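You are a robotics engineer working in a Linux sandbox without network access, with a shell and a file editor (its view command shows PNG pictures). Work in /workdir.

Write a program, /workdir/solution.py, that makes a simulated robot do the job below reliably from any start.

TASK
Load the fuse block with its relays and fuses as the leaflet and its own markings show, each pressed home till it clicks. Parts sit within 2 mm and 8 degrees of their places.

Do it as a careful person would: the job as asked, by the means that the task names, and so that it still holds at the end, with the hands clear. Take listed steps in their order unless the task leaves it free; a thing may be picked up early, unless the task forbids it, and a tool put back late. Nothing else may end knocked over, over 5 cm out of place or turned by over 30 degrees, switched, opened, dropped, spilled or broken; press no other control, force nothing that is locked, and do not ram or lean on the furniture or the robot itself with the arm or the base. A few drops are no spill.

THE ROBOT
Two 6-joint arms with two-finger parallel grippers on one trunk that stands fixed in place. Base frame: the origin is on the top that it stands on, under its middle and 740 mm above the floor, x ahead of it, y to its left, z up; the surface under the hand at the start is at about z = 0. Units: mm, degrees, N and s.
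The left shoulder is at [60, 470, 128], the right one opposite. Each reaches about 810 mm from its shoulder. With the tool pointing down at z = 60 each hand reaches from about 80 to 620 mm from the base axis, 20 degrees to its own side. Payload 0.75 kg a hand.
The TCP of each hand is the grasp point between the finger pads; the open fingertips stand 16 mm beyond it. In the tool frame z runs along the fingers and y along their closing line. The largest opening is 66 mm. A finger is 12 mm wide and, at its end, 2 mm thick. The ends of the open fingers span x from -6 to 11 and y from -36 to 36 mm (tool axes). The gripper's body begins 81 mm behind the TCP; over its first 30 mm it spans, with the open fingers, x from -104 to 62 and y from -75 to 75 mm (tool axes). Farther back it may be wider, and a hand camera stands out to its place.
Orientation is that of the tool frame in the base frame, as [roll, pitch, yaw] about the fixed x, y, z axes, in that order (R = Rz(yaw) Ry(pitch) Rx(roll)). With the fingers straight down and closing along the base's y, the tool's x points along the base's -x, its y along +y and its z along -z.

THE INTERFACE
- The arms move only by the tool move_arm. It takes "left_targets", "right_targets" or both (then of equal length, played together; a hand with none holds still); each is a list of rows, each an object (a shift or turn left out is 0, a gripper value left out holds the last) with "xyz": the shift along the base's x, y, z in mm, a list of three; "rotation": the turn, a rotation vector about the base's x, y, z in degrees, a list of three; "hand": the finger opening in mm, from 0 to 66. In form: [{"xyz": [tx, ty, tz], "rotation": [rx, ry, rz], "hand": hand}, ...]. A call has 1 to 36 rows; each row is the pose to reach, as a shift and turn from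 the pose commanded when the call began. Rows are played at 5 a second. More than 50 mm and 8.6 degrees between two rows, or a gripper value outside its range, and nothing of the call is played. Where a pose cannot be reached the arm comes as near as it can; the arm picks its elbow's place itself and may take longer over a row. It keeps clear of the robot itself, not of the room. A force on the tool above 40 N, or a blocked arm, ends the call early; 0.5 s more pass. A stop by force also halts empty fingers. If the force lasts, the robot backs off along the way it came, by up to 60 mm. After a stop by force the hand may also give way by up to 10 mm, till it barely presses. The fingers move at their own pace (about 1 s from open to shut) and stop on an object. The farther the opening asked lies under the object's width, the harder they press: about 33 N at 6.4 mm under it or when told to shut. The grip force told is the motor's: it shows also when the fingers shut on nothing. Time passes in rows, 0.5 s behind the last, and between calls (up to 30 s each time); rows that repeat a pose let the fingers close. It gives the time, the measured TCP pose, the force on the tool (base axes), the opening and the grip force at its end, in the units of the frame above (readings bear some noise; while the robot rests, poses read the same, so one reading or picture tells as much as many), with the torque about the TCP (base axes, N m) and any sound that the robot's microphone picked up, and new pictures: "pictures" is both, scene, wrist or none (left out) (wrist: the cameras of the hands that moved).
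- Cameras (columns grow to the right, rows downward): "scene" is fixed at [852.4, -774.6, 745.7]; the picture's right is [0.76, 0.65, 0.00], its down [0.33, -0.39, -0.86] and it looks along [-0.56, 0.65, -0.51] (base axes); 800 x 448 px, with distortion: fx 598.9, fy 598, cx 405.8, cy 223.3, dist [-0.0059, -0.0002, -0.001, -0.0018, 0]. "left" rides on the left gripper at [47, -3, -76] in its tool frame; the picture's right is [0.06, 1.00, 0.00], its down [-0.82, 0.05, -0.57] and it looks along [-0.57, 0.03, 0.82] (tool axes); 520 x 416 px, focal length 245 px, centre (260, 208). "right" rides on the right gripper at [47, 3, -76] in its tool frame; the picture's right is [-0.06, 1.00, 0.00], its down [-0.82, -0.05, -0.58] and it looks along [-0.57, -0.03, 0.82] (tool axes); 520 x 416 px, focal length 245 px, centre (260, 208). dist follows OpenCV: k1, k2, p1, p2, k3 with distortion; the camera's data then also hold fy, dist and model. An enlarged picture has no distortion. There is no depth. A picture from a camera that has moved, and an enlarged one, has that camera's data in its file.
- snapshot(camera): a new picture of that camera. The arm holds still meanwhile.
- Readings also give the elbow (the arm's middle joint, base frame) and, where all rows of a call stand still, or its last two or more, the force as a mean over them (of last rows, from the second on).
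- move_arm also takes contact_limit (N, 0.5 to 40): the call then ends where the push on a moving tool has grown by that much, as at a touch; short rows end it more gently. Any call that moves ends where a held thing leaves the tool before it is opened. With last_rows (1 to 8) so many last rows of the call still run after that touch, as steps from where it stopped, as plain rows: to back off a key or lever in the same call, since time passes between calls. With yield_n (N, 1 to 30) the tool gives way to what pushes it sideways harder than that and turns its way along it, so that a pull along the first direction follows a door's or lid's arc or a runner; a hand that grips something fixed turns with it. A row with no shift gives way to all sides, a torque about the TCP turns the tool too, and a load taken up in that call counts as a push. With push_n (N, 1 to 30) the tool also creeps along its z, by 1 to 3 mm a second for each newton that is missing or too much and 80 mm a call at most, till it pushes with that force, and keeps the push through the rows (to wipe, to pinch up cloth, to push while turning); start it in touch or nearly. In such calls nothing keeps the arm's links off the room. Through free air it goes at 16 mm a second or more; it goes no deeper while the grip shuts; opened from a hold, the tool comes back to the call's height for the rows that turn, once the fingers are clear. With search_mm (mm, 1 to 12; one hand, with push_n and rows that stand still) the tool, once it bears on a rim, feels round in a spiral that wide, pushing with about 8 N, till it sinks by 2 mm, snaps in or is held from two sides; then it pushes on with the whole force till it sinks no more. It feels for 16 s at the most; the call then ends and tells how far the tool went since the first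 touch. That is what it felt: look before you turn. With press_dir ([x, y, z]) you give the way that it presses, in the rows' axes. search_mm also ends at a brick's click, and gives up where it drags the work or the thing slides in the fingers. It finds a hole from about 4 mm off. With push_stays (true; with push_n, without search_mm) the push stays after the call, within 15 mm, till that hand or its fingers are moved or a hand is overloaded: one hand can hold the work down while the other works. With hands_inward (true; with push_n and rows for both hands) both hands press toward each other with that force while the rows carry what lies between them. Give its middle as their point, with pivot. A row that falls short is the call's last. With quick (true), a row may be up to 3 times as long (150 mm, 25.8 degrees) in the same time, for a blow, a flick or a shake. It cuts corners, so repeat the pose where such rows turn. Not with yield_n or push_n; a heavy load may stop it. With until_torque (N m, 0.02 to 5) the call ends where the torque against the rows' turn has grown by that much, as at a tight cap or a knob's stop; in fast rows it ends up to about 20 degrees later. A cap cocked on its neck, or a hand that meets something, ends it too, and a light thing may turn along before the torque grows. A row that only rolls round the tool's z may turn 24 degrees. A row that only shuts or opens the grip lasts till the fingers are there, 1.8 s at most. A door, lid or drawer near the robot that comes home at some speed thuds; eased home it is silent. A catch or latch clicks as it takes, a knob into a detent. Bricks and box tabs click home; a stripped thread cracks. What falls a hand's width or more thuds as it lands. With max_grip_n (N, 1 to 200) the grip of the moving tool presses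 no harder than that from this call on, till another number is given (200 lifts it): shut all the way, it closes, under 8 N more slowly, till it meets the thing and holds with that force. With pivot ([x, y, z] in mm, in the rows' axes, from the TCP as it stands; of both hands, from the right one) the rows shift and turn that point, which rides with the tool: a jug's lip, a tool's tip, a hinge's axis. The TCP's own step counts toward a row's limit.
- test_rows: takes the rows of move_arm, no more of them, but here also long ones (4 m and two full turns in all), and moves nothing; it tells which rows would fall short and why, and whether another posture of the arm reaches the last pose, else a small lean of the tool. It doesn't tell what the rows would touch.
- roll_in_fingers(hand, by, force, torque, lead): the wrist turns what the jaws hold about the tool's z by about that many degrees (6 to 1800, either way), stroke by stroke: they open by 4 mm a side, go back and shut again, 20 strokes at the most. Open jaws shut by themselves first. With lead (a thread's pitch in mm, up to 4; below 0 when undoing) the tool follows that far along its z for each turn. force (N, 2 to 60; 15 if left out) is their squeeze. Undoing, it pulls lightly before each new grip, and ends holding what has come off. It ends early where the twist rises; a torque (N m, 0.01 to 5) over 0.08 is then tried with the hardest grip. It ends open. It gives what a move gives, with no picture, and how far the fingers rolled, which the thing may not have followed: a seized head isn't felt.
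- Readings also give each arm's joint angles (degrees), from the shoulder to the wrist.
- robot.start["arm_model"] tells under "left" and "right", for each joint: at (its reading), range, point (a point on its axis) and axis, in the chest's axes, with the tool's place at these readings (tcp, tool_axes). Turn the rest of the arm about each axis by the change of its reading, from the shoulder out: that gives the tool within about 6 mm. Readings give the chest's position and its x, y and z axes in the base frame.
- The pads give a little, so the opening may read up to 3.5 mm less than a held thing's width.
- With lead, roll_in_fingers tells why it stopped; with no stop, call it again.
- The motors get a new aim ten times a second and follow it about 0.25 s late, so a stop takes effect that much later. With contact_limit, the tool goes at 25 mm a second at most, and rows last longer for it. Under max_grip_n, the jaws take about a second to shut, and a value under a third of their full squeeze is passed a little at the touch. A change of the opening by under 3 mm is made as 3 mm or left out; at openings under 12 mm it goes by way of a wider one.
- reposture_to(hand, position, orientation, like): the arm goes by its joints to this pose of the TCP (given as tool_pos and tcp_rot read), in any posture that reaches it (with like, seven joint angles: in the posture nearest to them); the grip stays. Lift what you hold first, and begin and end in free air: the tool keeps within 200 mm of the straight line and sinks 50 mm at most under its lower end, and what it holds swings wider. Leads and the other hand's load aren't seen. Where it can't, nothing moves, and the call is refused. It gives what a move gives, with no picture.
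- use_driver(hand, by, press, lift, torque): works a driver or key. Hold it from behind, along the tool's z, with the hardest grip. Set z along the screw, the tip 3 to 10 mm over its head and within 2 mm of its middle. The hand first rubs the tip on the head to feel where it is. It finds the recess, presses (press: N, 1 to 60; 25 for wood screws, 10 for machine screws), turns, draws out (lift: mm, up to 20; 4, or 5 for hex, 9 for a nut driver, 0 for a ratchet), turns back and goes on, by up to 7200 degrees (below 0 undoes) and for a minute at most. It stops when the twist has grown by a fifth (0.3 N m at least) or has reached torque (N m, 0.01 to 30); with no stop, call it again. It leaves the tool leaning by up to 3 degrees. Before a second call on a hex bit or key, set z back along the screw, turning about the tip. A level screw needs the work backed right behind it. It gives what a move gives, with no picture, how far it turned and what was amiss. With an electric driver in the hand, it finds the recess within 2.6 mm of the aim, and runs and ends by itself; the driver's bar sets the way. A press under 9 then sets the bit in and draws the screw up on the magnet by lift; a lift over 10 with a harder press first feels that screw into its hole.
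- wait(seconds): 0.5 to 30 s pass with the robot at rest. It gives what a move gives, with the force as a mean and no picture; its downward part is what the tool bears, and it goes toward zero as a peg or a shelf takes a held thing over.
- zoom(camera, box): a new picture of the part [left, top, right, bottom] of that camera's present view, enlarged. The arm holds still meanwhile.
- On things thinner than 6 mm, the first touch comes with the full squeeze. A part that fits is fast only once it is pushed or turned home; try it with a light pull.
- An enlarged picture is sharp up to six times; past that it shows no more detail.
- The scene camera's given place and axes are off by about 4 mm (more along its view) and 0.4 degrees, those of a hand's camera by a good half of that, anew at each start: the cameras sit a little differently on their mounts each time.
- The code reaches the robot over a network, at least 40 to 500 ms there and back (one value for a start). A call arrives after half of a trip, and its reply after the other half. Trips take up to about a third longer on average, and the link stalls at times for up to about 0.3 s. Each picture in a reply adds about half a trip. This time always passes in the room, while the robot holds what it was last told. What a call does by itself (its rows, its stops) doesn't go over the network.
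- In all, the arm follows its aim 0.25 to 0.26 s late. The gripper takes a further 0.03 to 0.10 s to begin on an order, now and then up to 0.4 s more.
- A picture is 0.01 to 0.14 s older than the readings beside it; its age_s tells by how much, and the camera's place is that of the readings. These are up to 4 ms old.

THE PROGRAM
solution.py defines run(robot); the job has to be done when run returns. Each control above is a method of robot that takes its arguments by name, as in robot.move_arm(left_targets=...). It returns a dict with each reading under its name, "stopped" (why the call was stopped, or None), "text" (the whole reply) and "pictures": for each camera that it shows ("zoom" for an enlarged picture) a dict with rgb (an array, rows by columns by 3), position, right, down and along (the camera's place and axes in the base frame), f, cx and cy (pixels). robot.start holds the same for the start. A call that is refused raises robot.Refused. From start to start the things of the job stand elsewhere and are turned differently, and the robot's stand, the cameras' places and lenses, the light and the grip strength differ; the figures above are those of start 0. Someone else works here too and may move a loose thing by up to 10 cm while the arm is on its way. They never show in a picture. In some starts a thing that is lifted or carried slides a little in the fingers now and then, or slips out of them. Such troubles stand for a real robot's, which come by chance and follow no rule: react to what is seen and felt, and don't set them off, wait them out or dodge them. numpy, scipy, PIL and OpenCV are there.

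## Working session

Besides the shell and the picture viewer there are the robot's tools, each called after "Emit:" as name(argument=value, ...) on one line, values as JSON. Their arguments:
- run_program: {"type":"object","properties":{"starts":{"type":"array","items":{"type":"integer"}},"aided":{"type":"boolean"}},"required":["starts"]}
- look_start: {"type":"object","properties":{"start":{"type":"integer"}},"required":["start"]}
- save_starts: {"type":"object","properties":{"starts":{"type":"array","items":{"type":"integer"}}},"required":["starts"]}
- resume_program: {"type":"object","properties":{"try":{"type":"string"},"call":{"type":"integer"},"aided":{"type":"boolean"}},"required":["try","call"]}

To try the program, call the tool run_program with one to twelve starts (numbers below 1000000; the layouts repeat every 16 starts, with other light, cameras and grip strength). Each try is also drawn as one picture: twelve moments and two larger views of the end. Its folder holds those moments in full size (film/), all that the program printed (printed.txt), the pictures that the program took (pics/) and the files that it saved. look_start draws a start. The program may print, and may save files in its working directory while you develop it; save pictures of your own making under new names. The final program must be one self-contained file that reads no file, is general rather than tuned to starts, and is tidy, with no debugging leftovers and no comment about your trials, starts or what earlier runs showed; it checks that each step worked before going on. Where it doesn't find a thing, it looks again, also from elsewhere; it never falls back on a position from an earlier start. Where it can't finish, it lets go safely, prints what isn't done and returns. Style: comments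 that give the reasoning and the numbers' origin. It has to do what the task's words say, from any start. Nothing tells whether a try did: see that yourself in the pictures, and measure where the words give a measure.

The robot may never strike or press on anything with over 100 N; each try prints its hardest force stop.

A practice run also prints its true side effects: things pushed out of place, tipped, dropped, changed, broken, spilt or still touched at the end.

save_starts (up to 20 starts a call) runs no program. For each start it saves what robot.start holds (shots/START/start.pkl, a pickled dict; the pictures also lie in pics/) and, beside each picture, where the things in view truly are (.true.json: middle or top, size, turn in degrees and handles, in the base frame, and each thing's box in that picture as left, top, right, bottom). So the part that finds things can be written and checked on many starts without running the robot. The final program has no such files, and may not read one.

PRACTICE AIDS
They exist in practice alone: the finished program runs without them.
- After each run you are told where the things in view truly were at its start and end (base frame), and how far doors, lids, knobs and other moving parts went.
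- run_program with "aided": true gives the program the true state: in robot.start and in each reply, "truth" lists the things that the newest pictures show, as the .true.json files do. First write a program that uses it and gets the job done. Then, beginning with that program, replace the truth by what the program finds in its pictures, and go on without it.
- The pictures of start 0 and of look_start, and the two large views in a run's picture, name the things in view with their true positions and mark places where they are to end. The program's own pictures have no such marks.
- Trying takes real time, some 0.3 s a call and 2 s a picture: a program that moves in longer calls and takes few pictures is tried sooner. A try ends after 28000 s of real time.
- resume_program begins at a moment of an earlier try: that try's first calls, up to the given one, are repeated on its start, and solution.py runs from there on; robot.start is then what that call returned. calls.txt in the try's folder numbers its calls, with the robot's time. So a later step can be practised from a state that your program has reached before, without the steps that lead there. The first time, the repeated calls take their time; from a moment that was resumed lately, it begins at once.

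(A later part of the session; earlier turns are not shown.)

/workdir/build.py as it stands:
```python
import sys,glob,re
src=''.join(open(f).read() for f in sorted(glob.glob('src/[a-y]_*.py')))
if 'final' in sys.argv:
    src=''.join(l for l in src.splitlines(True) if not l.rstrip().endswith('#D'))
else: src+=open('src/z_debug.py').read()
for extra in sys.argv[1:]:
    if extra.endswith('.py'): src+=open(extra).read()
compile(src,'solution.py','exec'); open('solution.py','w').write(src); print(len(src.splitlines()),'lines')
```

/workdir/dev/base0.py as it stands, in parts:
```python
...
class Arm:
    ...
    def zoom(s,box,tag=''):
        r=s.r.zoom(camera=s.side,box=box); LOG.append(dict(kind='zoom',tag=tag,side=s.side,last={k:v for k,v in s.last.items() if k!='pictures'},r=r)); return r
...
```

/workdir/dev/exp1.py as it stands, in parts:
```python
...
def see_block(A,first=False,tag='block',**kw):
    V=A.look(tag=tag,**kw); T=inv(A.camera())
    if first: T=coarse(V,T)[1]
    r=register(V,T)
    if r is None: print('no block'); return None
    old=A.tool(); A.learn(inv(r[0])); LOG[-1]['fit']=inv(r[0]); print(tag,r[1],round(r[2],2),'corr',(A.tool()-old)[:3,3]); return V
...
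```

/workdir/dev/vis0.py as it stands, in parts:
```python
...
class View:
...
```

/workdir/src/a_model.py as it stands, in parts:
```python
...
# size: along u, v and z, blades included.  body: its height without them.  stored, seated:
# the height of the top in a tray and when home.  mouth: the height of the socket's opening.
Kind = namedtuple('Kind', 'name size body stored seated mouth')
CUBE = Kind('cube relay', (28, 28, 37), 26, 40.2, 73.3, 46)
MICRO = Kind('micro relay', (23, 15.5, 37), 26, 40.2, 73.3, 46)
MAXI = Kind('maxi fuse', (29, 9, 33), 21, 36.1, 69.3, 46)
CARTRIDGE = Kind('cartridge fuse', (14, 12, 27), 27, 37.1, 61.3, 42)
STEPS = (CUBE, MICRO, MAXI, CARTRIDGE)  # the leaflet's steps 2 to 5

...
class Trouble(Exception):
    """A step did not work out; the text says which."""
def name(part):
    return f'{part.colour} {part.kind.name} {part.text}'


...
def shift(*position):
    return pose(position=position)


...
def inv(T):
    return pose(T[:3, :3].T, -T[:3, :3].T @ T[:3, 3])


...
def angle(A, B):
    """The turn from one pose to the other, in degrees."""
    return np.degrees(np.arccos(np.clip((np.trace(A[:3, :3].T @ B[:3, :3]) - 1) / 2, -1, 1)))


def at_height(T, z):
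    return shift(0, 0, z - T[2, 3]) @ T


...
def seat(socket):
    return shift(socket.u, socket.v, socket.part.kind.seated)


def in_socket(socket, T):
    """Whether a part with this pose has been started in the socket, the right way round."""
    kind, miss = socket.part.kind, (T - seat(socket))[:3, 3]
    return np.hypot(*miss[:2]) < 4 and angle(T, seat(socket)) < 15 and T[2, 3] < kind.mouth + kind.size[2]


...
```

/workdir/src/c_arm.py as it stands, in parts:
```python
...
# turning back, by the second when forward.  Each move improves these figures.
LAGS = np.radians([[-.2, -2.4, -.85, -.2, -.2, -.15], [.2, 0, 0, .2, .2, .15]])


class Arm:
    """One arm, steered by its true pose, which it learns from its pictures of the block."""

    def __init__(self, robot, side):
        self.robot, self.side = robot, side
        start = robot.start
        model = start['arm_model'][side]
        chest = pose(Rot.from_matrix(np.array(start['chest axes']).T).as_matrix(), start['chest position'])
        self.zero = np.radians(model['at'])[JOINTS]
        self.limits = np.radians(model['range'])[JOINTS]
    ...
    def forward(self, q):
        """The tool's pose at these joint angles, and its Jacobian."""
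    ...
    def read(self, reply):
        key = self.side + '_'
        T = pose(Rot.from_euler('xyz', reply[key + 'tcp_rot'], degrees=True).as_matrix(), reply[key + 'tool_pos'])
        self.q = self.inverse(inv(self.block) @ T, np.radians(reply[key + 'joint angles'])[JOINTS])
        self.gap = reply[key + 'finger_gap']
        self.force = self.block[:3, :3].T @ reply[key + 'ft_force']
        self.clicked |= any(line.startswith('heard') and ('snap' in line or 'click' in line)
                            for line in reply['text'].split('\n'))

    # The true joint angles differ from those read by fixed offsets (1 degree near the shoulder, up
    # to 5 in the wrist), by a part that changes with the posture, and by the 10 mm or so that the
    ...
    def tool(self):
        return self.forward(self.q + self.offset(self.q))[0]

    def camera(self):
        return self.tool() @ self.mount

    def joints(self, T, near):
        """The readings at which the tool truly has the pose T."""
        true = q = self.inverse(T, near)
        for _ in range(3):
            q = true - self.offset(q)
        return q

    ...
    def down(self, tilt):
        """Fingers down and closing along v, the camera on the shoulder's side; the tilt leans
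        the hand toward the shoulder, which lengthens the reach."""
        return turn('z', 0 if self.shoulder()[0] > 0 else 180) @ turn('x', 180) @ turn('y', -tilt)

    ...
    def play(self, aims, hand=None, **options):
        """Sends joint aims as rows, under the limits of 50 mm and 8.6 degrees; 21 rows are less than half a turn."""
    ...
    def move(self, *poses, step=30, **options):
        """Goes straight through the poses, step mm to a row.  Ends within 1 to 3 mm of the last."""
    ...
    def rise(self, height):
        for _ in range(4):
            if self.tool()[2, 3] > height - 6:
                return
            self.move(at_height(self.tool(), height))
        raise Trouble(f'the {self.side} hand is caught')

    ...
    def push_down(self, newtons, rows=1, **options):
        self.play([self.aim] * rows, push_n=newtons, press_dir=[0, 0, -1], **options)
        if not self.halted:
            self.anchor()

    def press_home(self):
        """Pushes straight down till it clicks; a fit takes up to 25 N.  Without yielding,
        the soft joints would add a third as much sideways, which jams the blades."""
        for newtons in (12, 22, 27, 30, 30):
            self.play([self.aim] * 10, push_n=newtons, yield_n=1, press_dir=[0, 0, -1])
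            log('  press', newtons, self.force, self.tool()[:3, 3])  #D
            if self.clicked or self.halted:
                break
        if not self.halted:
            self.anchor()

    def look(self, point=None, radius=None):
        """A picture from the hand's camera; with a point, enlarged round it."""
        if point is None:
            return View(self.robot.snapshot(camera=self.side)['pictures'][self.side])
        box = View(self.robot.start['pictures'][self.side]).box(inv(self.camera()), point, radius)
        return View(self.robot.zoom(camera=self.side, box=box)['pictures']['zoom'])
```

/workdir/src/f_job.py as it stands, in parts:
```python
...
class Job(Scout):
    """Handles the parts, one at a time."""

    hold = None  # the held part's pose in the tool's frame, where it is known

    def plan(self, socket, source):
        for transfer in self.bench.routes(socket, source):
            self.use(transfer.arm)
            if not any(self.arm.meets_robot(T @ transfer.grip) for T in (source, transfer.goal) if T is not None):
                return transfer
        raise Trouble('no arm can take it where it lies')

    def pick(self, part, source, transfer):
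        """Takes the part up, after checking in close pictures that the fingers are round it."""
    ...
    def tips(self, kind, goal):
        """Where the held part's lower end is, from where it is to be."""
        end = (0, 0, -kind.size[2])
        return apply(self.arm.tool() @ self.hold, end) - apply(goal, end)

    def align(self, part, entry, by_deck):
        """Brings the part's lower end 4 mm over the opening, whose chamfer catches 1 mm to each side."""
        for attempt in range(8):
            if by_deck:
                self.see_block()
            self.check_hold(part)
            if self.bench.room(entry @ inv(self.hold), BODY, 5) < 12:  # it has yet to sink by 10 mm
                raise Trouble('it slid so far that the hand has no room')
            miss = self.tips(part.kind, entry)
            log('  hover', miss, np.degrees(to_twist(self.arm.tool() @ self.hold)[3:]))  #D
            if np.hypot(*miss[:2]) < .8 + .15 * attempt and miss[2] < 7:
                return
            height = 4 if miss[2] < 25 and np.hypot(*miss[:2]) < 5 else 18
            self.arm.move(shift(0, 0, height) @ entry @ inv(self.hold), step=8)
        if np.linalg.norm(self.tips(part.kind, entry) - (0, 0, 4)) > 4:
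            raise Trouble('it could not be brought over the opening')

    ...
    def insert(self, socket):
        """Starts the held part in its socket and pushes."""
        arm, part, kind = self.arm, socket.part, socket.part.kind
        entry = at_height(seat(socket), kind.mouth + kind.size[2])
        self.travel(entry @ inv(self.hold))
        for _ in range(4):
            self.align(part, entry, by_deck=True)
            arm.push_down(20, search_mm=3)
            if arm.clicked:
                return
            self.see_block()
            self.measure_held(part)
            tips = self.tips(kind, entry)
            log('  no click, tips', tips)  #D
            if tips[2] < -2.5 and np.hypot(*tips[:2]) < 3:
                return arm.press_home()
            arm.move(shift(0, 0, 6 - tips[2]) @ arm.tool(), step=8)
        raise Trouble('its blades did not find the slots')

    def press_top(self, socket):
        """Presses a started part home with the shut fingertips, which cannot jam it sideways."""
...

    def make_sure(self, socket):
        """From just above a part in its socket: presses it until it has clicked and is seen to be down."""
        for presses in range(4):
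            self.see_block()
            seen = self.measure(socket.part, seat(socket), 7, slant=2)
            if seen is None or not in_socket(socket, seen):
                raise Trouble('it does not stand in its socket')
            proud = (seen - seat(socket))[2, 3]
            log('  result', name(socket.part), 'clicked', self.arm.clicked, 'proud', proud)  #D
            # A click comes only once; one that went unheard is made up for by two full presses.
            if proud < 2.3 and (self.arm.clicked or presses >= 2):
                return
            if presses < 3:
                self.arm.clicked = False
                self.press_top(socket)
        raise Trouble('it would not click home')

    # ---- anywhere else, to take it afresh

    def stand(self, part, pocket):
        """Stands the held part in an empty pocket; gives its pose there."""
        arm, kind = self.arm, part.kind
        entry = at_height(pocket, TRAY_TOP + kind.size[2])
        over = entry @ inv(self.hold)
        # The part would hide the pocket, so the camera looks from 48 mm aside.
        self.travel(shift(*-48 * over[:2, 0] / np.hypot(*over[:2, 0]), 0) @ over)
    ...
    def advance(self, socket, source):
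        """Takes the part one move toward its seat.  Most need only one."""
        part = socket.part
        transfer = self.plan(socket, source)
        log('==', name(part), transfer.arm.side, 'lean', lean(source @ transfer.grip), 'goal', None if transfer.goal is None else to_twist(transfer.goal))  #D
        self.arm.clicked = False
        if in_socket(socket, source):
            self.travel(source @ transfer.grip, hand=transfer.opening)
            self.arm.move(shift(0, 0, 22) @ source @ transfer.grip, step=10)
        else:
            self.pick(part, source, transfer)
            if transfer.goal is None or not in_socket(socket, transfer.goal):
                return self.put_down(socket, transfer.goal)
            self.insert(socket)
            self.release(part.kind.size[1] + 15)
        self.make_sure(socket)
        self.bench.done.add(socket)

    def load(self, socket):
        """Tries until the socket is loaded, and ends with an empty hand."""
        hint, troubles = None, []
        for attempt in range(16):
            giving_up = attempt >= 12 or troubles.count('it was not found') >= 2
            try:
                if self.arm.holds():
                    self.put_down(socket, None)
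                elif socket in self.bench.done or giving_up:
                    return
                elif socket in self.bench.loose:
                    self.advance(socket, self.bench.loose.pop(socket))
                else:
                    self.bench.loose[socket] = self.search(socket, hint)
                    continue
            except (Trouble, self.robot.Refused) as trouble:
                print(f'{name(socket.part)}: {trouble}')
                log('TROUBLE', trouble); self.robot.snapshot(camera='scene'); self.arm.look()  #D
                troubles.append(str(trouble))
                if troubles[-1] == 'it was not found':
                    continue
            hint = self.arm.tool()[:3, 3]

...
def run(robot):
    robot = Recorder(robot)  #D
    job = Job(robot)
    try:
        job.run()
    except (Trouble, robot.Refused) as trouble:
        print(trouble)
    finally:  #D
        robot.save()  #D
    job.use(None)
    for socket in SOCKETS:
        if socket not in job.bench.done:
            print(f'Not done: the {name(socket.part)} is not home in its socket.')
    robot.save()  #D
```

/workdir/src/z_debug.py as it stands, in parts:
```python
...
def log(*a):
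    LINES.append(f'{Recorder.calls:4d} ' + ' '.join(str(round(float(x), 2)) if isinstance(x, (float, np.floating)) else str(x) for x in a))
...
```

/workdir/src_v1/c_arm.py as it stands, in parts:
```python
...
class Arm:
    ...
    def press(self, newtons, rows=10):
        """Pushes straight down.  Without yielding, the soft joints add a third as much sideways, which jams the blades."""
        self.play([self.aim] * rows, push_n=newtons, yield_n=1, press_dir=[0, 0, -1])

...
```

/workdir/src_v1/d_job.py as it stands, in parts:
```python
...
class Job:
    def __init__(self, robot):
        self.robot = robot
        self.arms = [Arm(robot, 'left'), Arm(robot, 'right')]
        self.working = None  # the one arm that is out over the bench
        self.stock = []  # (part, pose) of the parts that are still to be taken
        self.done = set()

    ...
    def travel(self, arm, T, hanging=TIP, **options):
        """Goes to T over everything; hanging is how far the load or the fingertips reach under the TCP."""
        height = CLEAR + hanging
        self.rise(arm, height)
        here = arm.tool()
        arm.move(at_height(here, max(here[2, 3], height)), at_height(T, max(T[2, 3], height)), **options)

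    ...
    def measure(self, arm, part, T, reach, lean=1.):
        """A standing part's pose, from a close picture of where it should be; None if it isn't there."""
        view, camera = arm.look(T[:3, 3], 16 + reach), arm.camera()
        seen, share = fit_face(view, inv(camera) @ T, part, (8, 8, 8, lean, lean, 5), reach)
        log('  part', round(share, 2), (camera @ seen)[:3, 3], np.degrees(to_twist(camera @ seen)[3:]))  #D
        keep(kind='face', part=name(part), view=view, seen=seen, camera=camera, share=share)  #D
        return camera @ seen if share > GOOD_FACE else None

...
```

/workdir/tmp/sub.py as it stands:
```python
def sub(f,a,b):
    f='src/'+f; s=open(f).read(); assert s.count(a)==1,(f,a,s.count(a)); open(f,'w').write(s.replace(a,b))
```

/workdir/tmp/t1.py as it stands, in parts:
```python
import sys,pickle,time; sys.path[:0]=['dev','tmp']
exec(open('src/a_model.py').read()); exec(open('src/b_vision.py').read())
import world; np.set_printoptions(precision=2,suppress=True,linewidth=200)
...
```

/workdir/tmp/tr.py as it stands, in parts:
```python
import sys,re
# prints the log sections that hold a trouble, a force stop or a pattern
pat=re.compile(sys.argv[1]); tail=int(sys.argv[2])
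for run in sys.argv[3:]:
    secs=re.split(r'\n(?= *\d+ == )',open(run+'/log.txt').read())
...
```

```bash
cd /workdir && python - <<'EOF'
exec(open('tmp/sub.py').read())
import re
sub('c_arm.py','''LAGS = np.radians([[-.2, -2.4, -.85, -.2, -.2, -.15], [.2, 0, 0, .2, .2, .15]])
''','''LAGS = np.radians([[-.2, -2.4, -.85, -.2, -.2, -.15], [.2, 0, 0, .2, .2, .15]])
STIFFNESS = np.array([200, 220, 350, 65, 85, 70]) * 1000.  # N mm for each radian that a joint is off its aim
''')
sub('c_arm.py','''        for _ in range(4):
            if self.tool()[2, 3] > height - 6:
                return
            self.move(at_height(self.tool(), height))
''','''        for extra in range(0, 50, 10):  # stretched out, the arm falls short
            if self.tool()[2, 3] > height - 6:
                return
            self.move(at_height(self.tool(), height + extra))
''')
s=open('src/c_arm.py').read()
a=s.index('    def press_home(self):'); b=s.index('    def look(self')
s=s[:a]+'''    def press(self, T):
        """Presses down from the pose T, ever harder, till it clicks; a fit takes up to 25 N, and the robot
        stops at 40.  Each joint is aimed past its place by what it will give under that force.  Merely
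        aiming lower would tilt the hand by 5 degrees and add a quarter sideways, which jams the blades."""
        q = self.joints(T, self.q)
        give = -self.forward(q)[1][2] / STIFFNESS
        for newtons in (8, 14, 19, 23, 27, 30, 33):
            self.play([q + newtons * give] * 4)
            log('  press', newtons, self.force, self.tool()[:3, 3] - T[:3, 3], angle(T, self.tool()))  #D
            if self.clicked or self.halted or self.force[2] > 34:
                break
        self.play([self.q] * 2)

'''+s[b:]
open('src/c_arm.py','w').write(s)
sub('c_arm.py','''        self.force = self.block[:3, :3].T @ reply[key + 'ft_force']
''','''        self.force = self.block[:3, :3].T @ reply[key + 'ft_force']
        self.listen(reply)

    def listen(self, reply):
''')
sub('c_arm.py','''            return View(self.robot.snapshot(camera=self.side)['pictures'][self.side])
        box = View(self.robot.start['pictures'][self.side]).box(inv(self.camera()), point, radius)
        return View(self.robot.zoom(camera=self.side, box=box)['pictures']['zoom'])
''','''            reply = self.robot.snapshot(camera=self.side)
        else:
            box = View(self.robot.start['pictures'][self.side]).box(inv(self.camera()), point, radius)
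            reply = self.robot.zoom(camera=self.side, box=box)
        self.listen(reply)
        return View(reply['pictures'][self.side if point is None else 'zoom'])
''')
sub('a_model.py','''# the height of the top in a tray and when home.  mouth: the height of the socket's opening.
Kind = namedtuple('Kind', 'name size body stored seated mouth')
CUBE = Kind('cube relay', (28, 28, 37), 26, 40.2, 73.3, 46)
MICRO = Kind('micro relay', (23, 15.5, 37), 26, 40.2, 73.3, 46)
MAXI = Kind('maxi fuse', (29, 9, 33), 21, 36.1, 69.3, 46)
CARTRIDGE = Kind('cartridge fuse', (14, 12, 27), 27, 37.1, 61.3, 42)''','''# the height of the top in a tray and when home.  mouth: the height of the socket's opening.
# push: the newtons with which it is started there; a relay's long blades jam under more.
Kind = namedtuple('Kind', 'name size body stored seated mouth push')
CUBE = Kind('cube relay', (28, 28, 37), 26, 40.2, 73.3, 46, 11)
MICRO = Kind('micro relay', (23, 15.5, 37), 26, 40.2, 73.3, 46, 11)
MAXI = Kind('maxi fuse', (29, 9, 33), 21, 36.1, 69.3, 46, 20)
CARTRIDGE = Kind('cartridge fuse', (14, 12, 27), 27, 37.1, 61.3, 42, 20)''')
sub('f_job.py','arm.push_down(20, search_mm=3)','arm.push_down(kind.push, search_mm=3)')
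sub('f_job.py','''                return arm.press_home()
''','''                return arm.press(shift(0, 0, tips[2]) @ entry @ inv(self.hold))
''')
sub('f_job.py','''            self.see_block()
        arm.press_home()
''','''            self.see_block()
        arm.move(top, step=3)
        arm.press(top)
''')
s=open('src/f_job.py').read()
a=s.index('    def make_sure(self'); b=s.index('    # ---- anywhere else')
s=s[:a]+'''    def make_sure(self, socket):
        """From just above a part in its socket: presses it until it has clicked and is seen to be down."""
        for presses_left in (2, 1, 0):
            self.see_block()
            seen = self.measure(socket.part, shift(0, 0, 2) @ seat(socket), 8, slant=2)
            if seen is None or not in_socket(socket, seen):
                raise Trouble('it does not stand in its socket')
            proud = (seen - seat(socket))[2, 3]
            log('  result', name(socket.part), 'clicked', self.arm.clicked, 'proud', proud)  #D
            # Before the click it stands 2 mm proud, and the camera tells that within 1.3 mm.
            if proud < 2.3 and any(arm.clicked for arm in self.arms) or proud < .6 and not presses_left:
                return
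            if presses_left:
                self.arm.clicked &= proud < 3.5
                self.press_top(socket)
        self.jammed.add(socket)
        raise Trouble('it would not click home')

'''+s[b:]
open('src/f_job.py','w').write(s)
sub('f_job.py','''    hold = None  # the held part's pose in the tool's frame, where it is known
''','''    def __init__(self, robot):
        super().__init__(robot)
        self.hold = None  # the held part's pose in the tool's frame, where it is known
        self.jammed = set()  # the sockets whose parts have to come out again
''')
sub('f_job.py','''        self.arm.clicked = False
        if in_socket(socket, source):
''','''        if in_socket(socket, source) and socket not in self.jammed:
''')
sub('f_job.py','''            self.pick(part, source, transfer)
''','''            self.pick(part, source, transfer)
            self.jammed.discard(socket)
''')
EOF
grep -n "clicked" src/*.py
```

```text
src/c_arm.py:29:        self.clicked = False  # whether a click was heard since this was last cleared
src/c_arm.py:71:        self.clicked |= any(line.startswith('heard') and ('snap' in line or 'click' in line)
src/c_arm.py:265:            if self.clicked or self.halted or self.force[2] > 34:
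src/f_job.py:120:            if arm.clicked:
src/f_job.py:147:        """From just above a part in its socket: presses it until it has clicked and is seen to be down."""
src/f_job.py:154:            log('  result', name(socket.part), 'clicked', self.arm.clicked, 'proud', proud)  #D
src/f_job.py:156:            if proud < 2.3 and any(arm.clicked for arm in self.arms) or proud < .6 and not presses_left:
src/f_job.py:159:                self.arm.clicked &= proud < 3.5
```

```bash
cd /workdir && python - <<'EOF'
exec(open('tmp/sub.py').read())
sub('c_arm.py','''        self.listen(reply)

    def listen(self, reply):
        self.clicked |= any(line.startswith('heard') and ('snap' in line or 'click' in line)
                            for line in reply['text'].split('\\n'))
''','')
sub('c_arm.py','''            reply = self.robot.snapshot(camera=self.side)
        else:
            box = View(self.robot.start['pictures'][self.side]).box(inv(self.camera()), point, radius)
            reply = self.robot.zoom(camera=self.side, box=box)
        self.listen(reply)
        return View(reply['pictures'][self.side if point is None else 'zoom'])
''','''            return View(self.robot.snapshot(camera=self.side)['pictures'][self.side])
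        box = View(self.robot.start['pictures'][self.side]).box(inv(self.camera()), point, radius)
        return View(self.robot.zoom(camera=self.side, box=box)['pictures']['zoom'])
''')
sub('c_arm.py','''        self.clicked = False  # whether a click was heard since this was last cleared
''','')
sub('c_arm.py','if self.clicked or self.halted','if self.robot.clicked or self.halted')
sub('c_arm.py','''class Arm:
''','''class Listening:
    """The robot, with an ear for a click in any of its replies."""

    def __init__(self, robot):
        self.robot, self.start, self.Refused = robot, robot.start, robot.Refused
        self.clicked = False  # since this was last cleared

    def __getattr__(self, control):
        def call(**arguments):
            reply = getattr(self.robot, control)(**arguments)
            self.clicked |= any(line.startswith('heard') and ('snap' in line or 'click' in line)
                                for line in reply['text'].split('\\n'))
            return reply
        return call


class Arm:
''')
sub('f_job.py','''        self.travel(entry @ inv(self.hold))
        for _ in range(4):
''','''        self.travel(entry @ inv(self.hold))
        self.robot.clicked = False
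        for _ in range(4):
''')
sub('f_job.py','            if arm.clicked:','            if self.robot.clicked:')
sub('f_job.py',"'clicked', self.arm.clicked,","'clicked', self.robot.clicked,")
sub('f_job.py','proud < 2.3 and any(arm.clicked for arm in self.arms) or proud < .6 and not presses_left','(proud < 2.3 and self.robot.clicked) or (proud < .6 and not presses_left)')
sub('f_job.py','self.arm.clicked &= proud < 3.5','self.robot.clicked = False')
sub('f_job.py','''        hint, troubles = None, []
''','''        hint, troubles = None, []
        self.robot.clicked = False
''')
sub('f_job.py','job = Job(robot)','job = Job(Listening(robot))')
EOF
python build.py
```

```text
1478 lines
```

Emit:
run_program(starts=[21,22,23])

```text
start 21: the program ran to its end; ended at 866 s after 683 calls; force stops 0; side effects: none; picture: runs/021_start21/film.png
truly, at the start (base frame, mm): black cube relay middle [378.0, 118.0, 22.0], turned -97.0 degrees; grey cube relay middle [428.0, 112.0, 22.0], turned -97.0 degrees; blue cube relay middle [372.0, 64.0, 22.0], turned -97.0 degrees; brown cube relay middle [422.0, 59.0, 22.0], turned -97.0 degrees; white micro relay middle [323.0, 70.0, 22.0], turned -97.0 degrees; green micro relay middle [279.0, 130.0, 22.0], turned -97.0 degrees; black micro relay middle [329.0, 124.0, 22.0], turned -97.0 degrees; red maxi fuse middle [336.0, -380.0, 20.0], turned -97.0 degrees; orange maxi fuse middle [375.0, -385.0, 20.0], turned -97.0 degrees; yellow maxi fuse middle [329.0, -434.0, 20.0], turned -97.0 degrees; blue maxi fuse middle [369.0, -439.0, 20.0], turned -97.0 degrees; pink cartridge fuse middle [256.0, -371.0, 24.0], turned -97.0 degrees; green cartridge fuse middle [296.0, -376.0, 24.0], turned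 -97.0 degrees; blue cartridge fuse middle [217.0, -367.0, 24.0], turned -97.0 degrees; red cartridge fuse middle [290.0, -429.0, 24.0], turned -97.0 degrees; yellow cartridge fuse middle [210.0, -420.0, 24.0], turned -97.0 degrees
truly, at the end (base frame, mm): black cube relay middle [386.0, -68.0, 55.0], turned -97.0 degrees; grey cube relay middle [379.0, -130.0, 55.0], turned -97.0 degrees; blue cube relay middle [372.0, -191.0, 55.0], turned -96.0 degrees; brown cube relay middle [365.0, -253.0, 55.0], turned -96.0 degrees; white micro relay middle [336.0, -59.0, 55.0], turned -97.0 degrees; green micro relay middle [330.0, -107.0, 55.0], turned -97.0 degrees; black micro relay middle [324.0, -155.0, 55.0], turned -96.0 degrees; red maxi fuse middle [319.0, -204.0, 53.0], turned -97.0 degrees; orange maxi fuse middle [313.0, -252.0, 53.0], turned -97.0 degrees; yellow maxi fuse middle [266.0, -246.0, 53.0], turned -97.0 degrees; blue maxi fuse middle [271.0, -198.0, 53.0], turned -97.0 degrees; pink cartridge fuse middle [275.0, -165.0, 48.0], turned -97.0 degrees; green cartridge fuse middle [286.0, -70.0, 48.0], turned -96.0 degrees; blue cartridge fuse middle [283.0, -93.0, 48.0], turned -97.0 degrees; red cartridge fuse middle [281.0, -117.0, 48.0], turned -97.0 degrees; yellow cartridge fuse middle [278.0, -141.0, 48.0], turned -97.0 degrees
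brown cube relay START: the fingers could not be brought round it

start 22: the program ran to its end; ended at 1394 s after 783 calls; force stops 2, the hardest at 47 N; side effects: none; picture: runs/021_start22/film.png
truly, at the start (base frame, mm): black cube relay middle [381.0, 128.0, 22.0], turned -95.0 degrees; grey cube relay middle [431.0, 124.0, 22.0], turned -95.0 degrees; blue cube relay middle [377.0, 74.0, 22.0], turned -95.0 degrees; brown cube relay middle [426.0, 70.0, 22.0], turned -95.0 degrees; white micro relay middle [327.0, 78.0, 22.0], turned -95.0 degrees; green micro relay middle [282.0, 136.0, 22.0], turned -95.0 degrees; black micro relay middle [331.0, 132.0, 22.0], turned -95.0 degrees; red maxi fuse middle [354.0, -372.0, 20.0], turned -95.0 degrees; orange maxi fuse middle [394.0, -375.0, 20.0], turned -95.0 degrees; yellow maxi fuse middle [349.0, -425.0, 20.0], turned -95.0 degrees; blue maxi fuse middle [389.0, -429.0, 20.0], turned -95.0 degrees; pink cartridge fuse middle [274.0, -365.0, 24.0], turned -95.0 degrees; green cartridge fuse middle [314.0, -368.0, 24.0], turned -95.0 degrees; blue cartridge fuse middle [234.0, -361.0, 24.0], turned -95.0 degrees; red cartridge fuse middle [309.0, -422.0, 24.0], turned -95.0 degrees; yellow cartridge fuse middle [230.0, -415.0, 24.0], turned -95.0 degrees
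truly, at the end (base frame, mm): black cube relay middle [394.0, -59.0, 56.0], turned -95.0 degrees; grey cube relay middle [389.0, -120.0, 55.0], turned -95.0 degrees; blue cube relay middle [384.0, -182.0, 55.0], turned -95.0 degrees; brown cube relay middle [379.0, -243.0, 55.0], turned -94.0 degrees; white micro relay middle [344.0, -51.0, 55.0], turned -95.0 degrees; green micro relay middle [340.0, -98.0, 55.0], turned -95.0 degrees; black micro relay middle [181.0, -69.0, 8.0], turned 178.0 degrees; red maxi fuse middle [332.0, -196.0, 53.0], turned -95.0 degrees; orange maxi fuse middle [327.0, -244.0, 53.0], turned -95.0 degrees; yellow maxi fuse middle [280.0, -240.0, 53.0], turned -95.0 degrees; blue maxi fuse middle [284.0, -192.0, 53.0], turned -95.0 degrees; pink cartridge fuse middle [297.0, -39.0, 48.0], turned -95.0 degrees; green cartridge fuse middle [295.0, -63.0, 48.0], turned -95.0 degrees; blue cartridge fuse middle [293.0, -86.0, 48.0], turned -95.0 degrees; red cartridge fuse middle [291.0, -110.0, 48.0], turned -94.0 degrees; yellow cartridge fuse middle [289.0, -134.0, 48.0], turned -96.0 degrees
black micro relay WIPE: it slid so far that the hand has no room
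black micro relay WIPE: the pocket was not seen to be empty
black micro relay WIPE: the pocket was not seen to be empty
black micro relay WIPE: the pocket was not seen to be empty
Not done: the black micro relay WIPE is not home in its socket.

start 23: the program ran to its end; ended at 911 s after 598 calls; force stops 0; side effects: none; picture: runs/021_start23/film.png
truly, at the start (base frame, mm): black cube relay middle [365.0, 158.0, 22.0], turned -92.0 degrees; grey cube relay middle [415.0, 156.0, 22.0], turned -92.0 degrees; blue cube relay middle [363.0, 104.0, 22.0], turned -92.0 degrees; brown cube relay middle [413.0, 102.0, 22.0], turned -92.0 degrees; white micro relay middle [313.0, 105.0, 22.0], turned -92.0 degrees; green micro relay middle [265.0, 160.0, 22.0], turned -92.0 degrees; black micro relay middle [315.0, 159.0, 22.0], turned -92.0 degrees; red maxi fuse middle [366.0, -343.0, 20.0], turned -92.0 degrees; orange maxi fuse middle [406.0, -344.0, 20.0], turned -92.0 degrees; yellow maxi fuse middle [364.0, -397.0, 20.0], turned -92.0 degrees; blue maxi fuse middle [404.0, -398.0, 20.0], turned -92.0 degrees; pink cartridge fuse middle [286.0, -340.0, 24.0], turned -92.0 degrees; green cartridge fuse middle [326.0, -341.0, 24.0], turned -92.0 degrees; blue cartridge fuse middle [246.0, -339.0, 24.0], turned -92.0 degrees; red cartridge fuse middle [324.0, -395.0, 24.0], turned -92.0 degrees; yellow cartridge fuse middle [244.0, -393.0, 24.0], turned -92.0 degrees
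truly, at the end (base frame, mm): black cube relay middle [389.0, -27.0, 55.0], turned -92.0 degrees; grey cube relay middle [387.0, -89.0, 55.0], turned -92.0 degrees; blue cube relay middle [385.0, -151.0, 55.0], turned -92.0 degrees; brown cube relay middle [383.0, -213.0, 55.0], turned -92.0 degrees; white micro relay middle [338.0, -23.0, 55.0], turned -91.0 degrees; green micro relay middle [336.0, -71.0, 55.0], turned -92.0 degrees; black micro relay middle [335.0, -119.0, 55.0], turned -91.0 degrees; red maxi fuse middle [333.0, -168.0, 54.0], turned -92.0 degrees; orange maxi fuse middle [332.0, -217.0, 53.0], turned -92.0 degrees; yellow maxi fuse middle [284.0, -216.0, 53.0], turned -92.0 degrees; blue maxi fuse middle [286.0, -167.0, 53.0], turned -92.0 degrees; pink cartridge fuse middle [290.0, -13.0, 48.0], turned -91.0 degrees; green cartridge fuse middle [289.0, -37.0, 48.0], turned -91.0 degrees; blue cartridge fuse middle [288.0, -61.0, 48.0], turned -92.0 degrees; red cartridge fuse middle [288.0, -85.0, 48.0], turned -91.0 degrees; yellow cartridge fuse middle [287.0, -109.0, 48.0], turned -92.0 degrees
```

```bash
cd /workdir && cat > tmp/pr.py <<'EOF'
import sys,re
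# one line per run: at which feed-forward force each part clicked, and how proud it measured
for run in sys.argv[1:]:
    out=[]
    for s in re.split(r'\n(?= *\d+ == )',open(run+'/log.txt').read())[1:]:
        w=s.split(); n=w[5]; p=re.findall(r'press (\d+) ',s); r=re.findall(r'clicked (\w)\w+ proud (\S+)',s)
        out.append(f"{n}:{p[-1] if p else 's'}{'+'*max(0,p.count('8')-1)}"+''.join(f'({a}{float(b):.1f})' for a,b in r)+'!'*s.count('TROUBLE')+'m'*max(0,s.count('no click, tips')-bool(p)))
    print(run[5:],' '.join(out))
EOF
python tmp/pr.py runs/021*; python tmp/tr.py 'TROUBLE' 40 runs/021_start21; python tmp/tr.py 'WIPE' 60 runs/021_start22
```

```text
021_start21 PUMP:19(T0.2) FAN:14(T-0.5) MAIN:23(T-0.9) START:s! START:23(T0.3) WIPE:30(T-0.6)m FOG:19(T-0.8) HORN:19(T-0.9) 50:s(T0.1) 60:s(T0.2) 40:s(T-0.5) 20:s(T-0.1)m 30:s(T-0.1) 40:s(T-0.4) 20:s(T0.1) 50:s(T0.5) 60:s(T0.0) 30:s(T-0.1)
021_start22 PUMP:19(T0.7) FAN:19(T-0.7) MAIN:30(T-0.3) START:23(T1.3) FOG:14(T-0.0) HORN:19(T-0.5) WIPE:s! WIPE:s!!! WIPE:s WIPE:s 50:s(T-0.1) 60:s(T0.3) 40:s(T-0.9) 20:s(T-0.2) 30:19(T0.1) 40:s(T0.7) 20:s(T0.2) 50:s(T0.6) 60:s(T-0.2) 30:s(T-0.1)
021_start23 PUMP:19(T-0.2) FAN:19(T-0.8) MAIN:23(T-1.1) START:23(T-0.5) WIPE:19(T-0.7) FOG:19(T-0.4) HORN:19(T-0.8) 50:s(T1.3) 60:s(T0.0) 40:14(T-0.1) 20:30(T-0.4) 30:s(T-0.3) 40:s(T-0.1) 20:s(T0.2) 50:s(T0.5) 60:s(T-0.3) 30:s(T-0.1)
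##### 021_start21  160 == brown cube relay START right lean 20.0 goal [93. 50. 73.3 0. 0. 0. ]
 162 move miss [13.77 -8.78 -4.52] [-0.14 2.9 -5.81 0.02 2.71 0.04] [1 1 0 0 1 1]
 164 part 0.95 [-222.36 69.89 38.13] [0.1 0.22 0.8 ]
 164 grip miss [ 0.35 0.08 34.59]
 166 part 0.95 [-222.51 70.08 38.03] [-0.05 0.25 0.78]
 166 grip miss [ 0.41 0.55 23.81]
 167 move miss [ 2.45 1.64 -5.62] [ 0.18 -0.29 -0.4 0.19 0.17 -0.16] [0 1 1 1 0 0]
 168 part 0.95 [-222.11 70.5 37.75] [0.06 0.16 0.75]
 168 grip miss [ 2.05 1.21 -5.33]
 169 move miss [-1.58 -1.44 4.72] [-0.2 0.26 0.35 0.07 -0.25 -0.07] [1 0 0 1 1 0]
 170 part 0.95 [-222.59 70.16 37.95] [0.1 0.26 0.76]
 170 grip miss [-1.1 -1.1 4.52]
 172 part 0.95 [-222.08 70.51 38.98] [-0.01 0.29 0.69]
 172 grip miss [-0.17 -1.24 -5.34]
 174 part 0.95 [-222.5 70.34 37.74] [0.17 0.27 0.73]
 174 grip miss [-0.11 0.53 3.8 ]
 176 part 0.95 [-222.2 70.73 38.04] [0.02 0.24 0.74]
 176 grip miss [ 0.13 0.55 -2.36]
 178 part 0.95 [-222.28 70.46 37.63] [0.05 0.15 0.73]
 178 grip miss [ 2.25 -1.72 -3.13]
 179 move miss [-2.14 2.47 4.27] [ 0.04 -0.13 0.94 0.18 -0.02 0.08] [0 0 0 0 0 0]
 179 TROUBLE the fingers could not be brought round it
 181 SEARCH brown cube relay START [-221.71 72.96 41.79]
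 182 move miss [ 17.59 -9.12 -11.35] [ 0.12 0.33 -0.7 -0.18 0.34 -0.15] [0 1 0 1 1 1]
 189 stock brown cube relay START 0.94 [-224. 71.17 40.2 ]
##### 021_start22  277 == black micro relay WIPE right lean 22.0 goal [ 0. -1. 73.3 0. 0. 0. ]
 279 move miss [ 6.06 -4.75 -5.56] [ -0.12 6.96 -14.71 -0.42 7.25 1.25] [1 1 0 1 1 0]
 281 part 0.95 [-275.44 -28.67 38.14] [0.08 0.44 0.12]
 281 grip miss [-1.79 -3.23 34.37]
 283 part 0.95 [-276.49 -28.48 38.07] [0.04 0.59 0.07]
 283 grip miss [ 2.63 0.16 20.12]
 285 part 0.95 [-275.85 -28.88 38.14] [-0.06 0.41 0.17]
 285 grip miss [-0.28 1.6 21.2 ]
 287 part 0.94 [-276.73 -27.96 38.23] [-0.11 0.47 0.02]
 287 grip miss [ 1.65 -0.91 -1.17]
 290 ! r15 (right): FORCE 47 N [reset] ["right hand out of reach, approached as far as the arm can: row 14 (row 14: the arm would meet the robot's bod
 291 move miss [ 354. -124.07 -107.93] [ -0.13 152.06 -303.09 -11.9 158.52 30.11] [1 1 0 0 1 1]
 294 deck 21 [ 0.14 -0.44 0.8 ] [ 0.34 -0.18 0.01]
 295 held 0.95 [13.53 1.68 -0.39] [-0.37 73.94 0.04] SLID
 295 TROUBLE it slid so far that the hand has no room
 300 move miss [ 1.68 -1.2 -4.92] [ 0.02 -0.26 -0.11 -0.56 -0.47 0.51] [1 1 1 1 0 0]
 304 move miss [-2.32 -0.75 8.45] [-0.15 0.45 0.4 0.6 0.04 -0.61] [1 0 0 0 1 1]
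 304 SEARCH black micro relay WIPE [-361.09 -160.67 45.67]
 305 move miss [ 83.05 -10.38 -41.93] [-0.2 0.86 -0.95 0.29 0.49 -0.22] [1 0 1 1 0 0]
 312 move miss [-0.24 1.19 6.01] [ 0.33 0.37 0.81 -0.16 -0.84 0.46] [0 1 1 1 0 0]
 317 spots [(0.3933466672897339, array([-363.95, -163.53, 10. ])), (0.28674671053886414, array([-358.24, -164.96, 10. ])), (0.22367751598358154, array
 322 read at [-363.95 -163.53 10. ] 0.83 [-350.87 -171.81 8.56] [-0.74 89.15 1.25]
 323 test left hand would fall short: row 2, 3, 4 (row 2: joint 6 at its end (1 is at the shoulder); short by 61.0 mm and 48.0 degrees; another postur
 324 test left hand would fall short: row 2, 3, 4 (row 2: joint 6 at its end (1 is at the shoulder); short by 84.0 mm and 60.0 degrees; another postur
##### 021_start22  324 == black micro relay WIPE left lean 44.0 goal [-223.33 -31.97 40.2 0. 0. 0. ]
 331 part 0.96 [-354.12 -171.9 11.7 ] [-0.93 89.46 0.23]
 331 grip miss [ 5.01 0.4 34.51]
 333 part 0.96 [-354.43 -172.04 11.72] [-1.03 89.36 0.39]
 333 grip miss [ 0.43 -0.2 23.13]
 335 part 0.95 [-354.53 -172.14 11.77] [-1.38 89.39 0.73]
 335 grip miss [ 0.01 -0.41 1.38]
 339 ! ['left hand out of reach, approached as far as the arm can: row 5 (row 5: joint 5 at its end (1 is at the shoulder); short by 5.0 mm and 0.0 de
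 340 move miss [ 1.07 1.19 -36.9 ] [ 0.18 0.21 -7. -1.78 0.93 -2.75] [1 0 0 0 0 0]
 344 pocket 0.42 [0.56 4.24]
 344 TROUBLE the pocket was not seen to be empty
 348 pocket 0.41 [-1.23 1.66]
 348 TROUBLE the pocket was not seen to be empty
 352 pocket 0.41 [-1.55 4.26]
 352 TROUBLE the pocket was not seen to be empty
 364 SEARCH black micro relay WIPE [ -61.5 -164.56 39.72]
 385 spots [(0.38797882199287415, array([ -48.64, -160.28, 10. ])), (0.3600943088531494, array([ -52.93, -160.28, 10. ])), (0.3554506301879883, array(
 390 read at [ -48.64 -160.28 10. ] 0.87 [ -64.95 -166.47 10. ] [-126.39 1.15 127.37]
 391 test right hand would fall short: row 2, 3, 4 (row 2: joint 6 at its end (1 is at the shoulder); short by 29.0 mm and 19.0 degrees; another postu
##### 021_start22  391 == black micro relay WIPE right lean 20.0 goal None
 397 grip miss [-0.1 0.25 34.73]
 398 grip miss [-0.92 0.21 24.24]
 399 grip miss [-0.15 0.14 0.03]
 402 test right hand would fall short: row 2, 3, 4 (row 2: joint 6 at its end (1 is at the shoulder); short by 287.0 mm and 165.0 degrees; another pos
 407 move miss [ 0.43 2.67 -4.23] [ 0.26 -0.4 0.15 -0.19 -0.22 -0.02] [0 1 1 1 0 0]
 412 SEARCH black micro relay WIPE [-361.04 -169.22 36.18]
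 413 move miss [ 78.62 -9.65 -47.83] [-0.32 -0.01 -0.75 0.44 0.87 -0.43] [1 0 1 1 0 0]
 425 spots [(0.4758361279964447, array([-363.89, -164.93, 10. ])), (0.3076069951057434, array([-362.47, -164.93, 10. ])), (0.16762636601924896, array(
 430 read at [-363.89 -164.93 10. ] 0 [-298.25 -44.75 179.28] [141.02 -33.25 -10.54]
 432 read at [-363.89 -164.93 10. ] 0 [-434.82 -47.9 180.35] [139.79 42.36 13.64]
 434 read at [-363.89 -164.93 10. ] 0 [-500.61 -167.9 180.13] [104.24 110.54 34.72]
 436 read at [-363.89 -164.93 10. ] 0 [-430.73 -284.33 180.61] [ 37.65 160.09 50.58]
 438 read at [-363.89 -164.93 10. ] 0 [-294.33 -283.4 181.37] [ 46.89 -155.91 -49.48]
 440 read at [-363.89 -164.93 10. ] 0 [-227.37 -162.11 179.22] [ 109.76 -103.47 -33.1 ]
 441 test left hand would fall short: row 2, 3, 4 (row 2: joint 6 at its end (1 is at the shoulder); short by 68.0 mm and 69.0 degrees; another postur
##### 021_start22  441 == black micro relay WIPE left lean 20.0 goal None
 447 grip miss [ 0.9 -0.91 35.72]
 448 grip miss [ 0.86 0.14 24.77]
 449 grip miss [0.04 2.22 0.16]
 450 grip miss [-0.1 -0.11 -0.06]
 457 move miss [-1.08 1.24 -6.31] [ 0.11 -0.57 -0.01 0.73 -0.03 -0.31] [0 1 1 1 0 0]
 462 SEARCH black micro relay WIPE [ -60.62 -165.12 38.74]
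 483 spots [(0.5179440975189209, array([ -57.76, -159.4 , 10. ])), (0.5131245851516724, array([ -54.91, -159.4 , 10. ])), (0.4556712210178375, array([
 488 read at [ -57.76 -159.4 10. ] 0 [-123.11 -38.22 178.83] [141.51 33.41 10.59]
 490 read at [ -57.76 -159.4 10. ] 0.92 [ -49.15 -162.07 7.92] [-70.91 66.7 -68.07]
```

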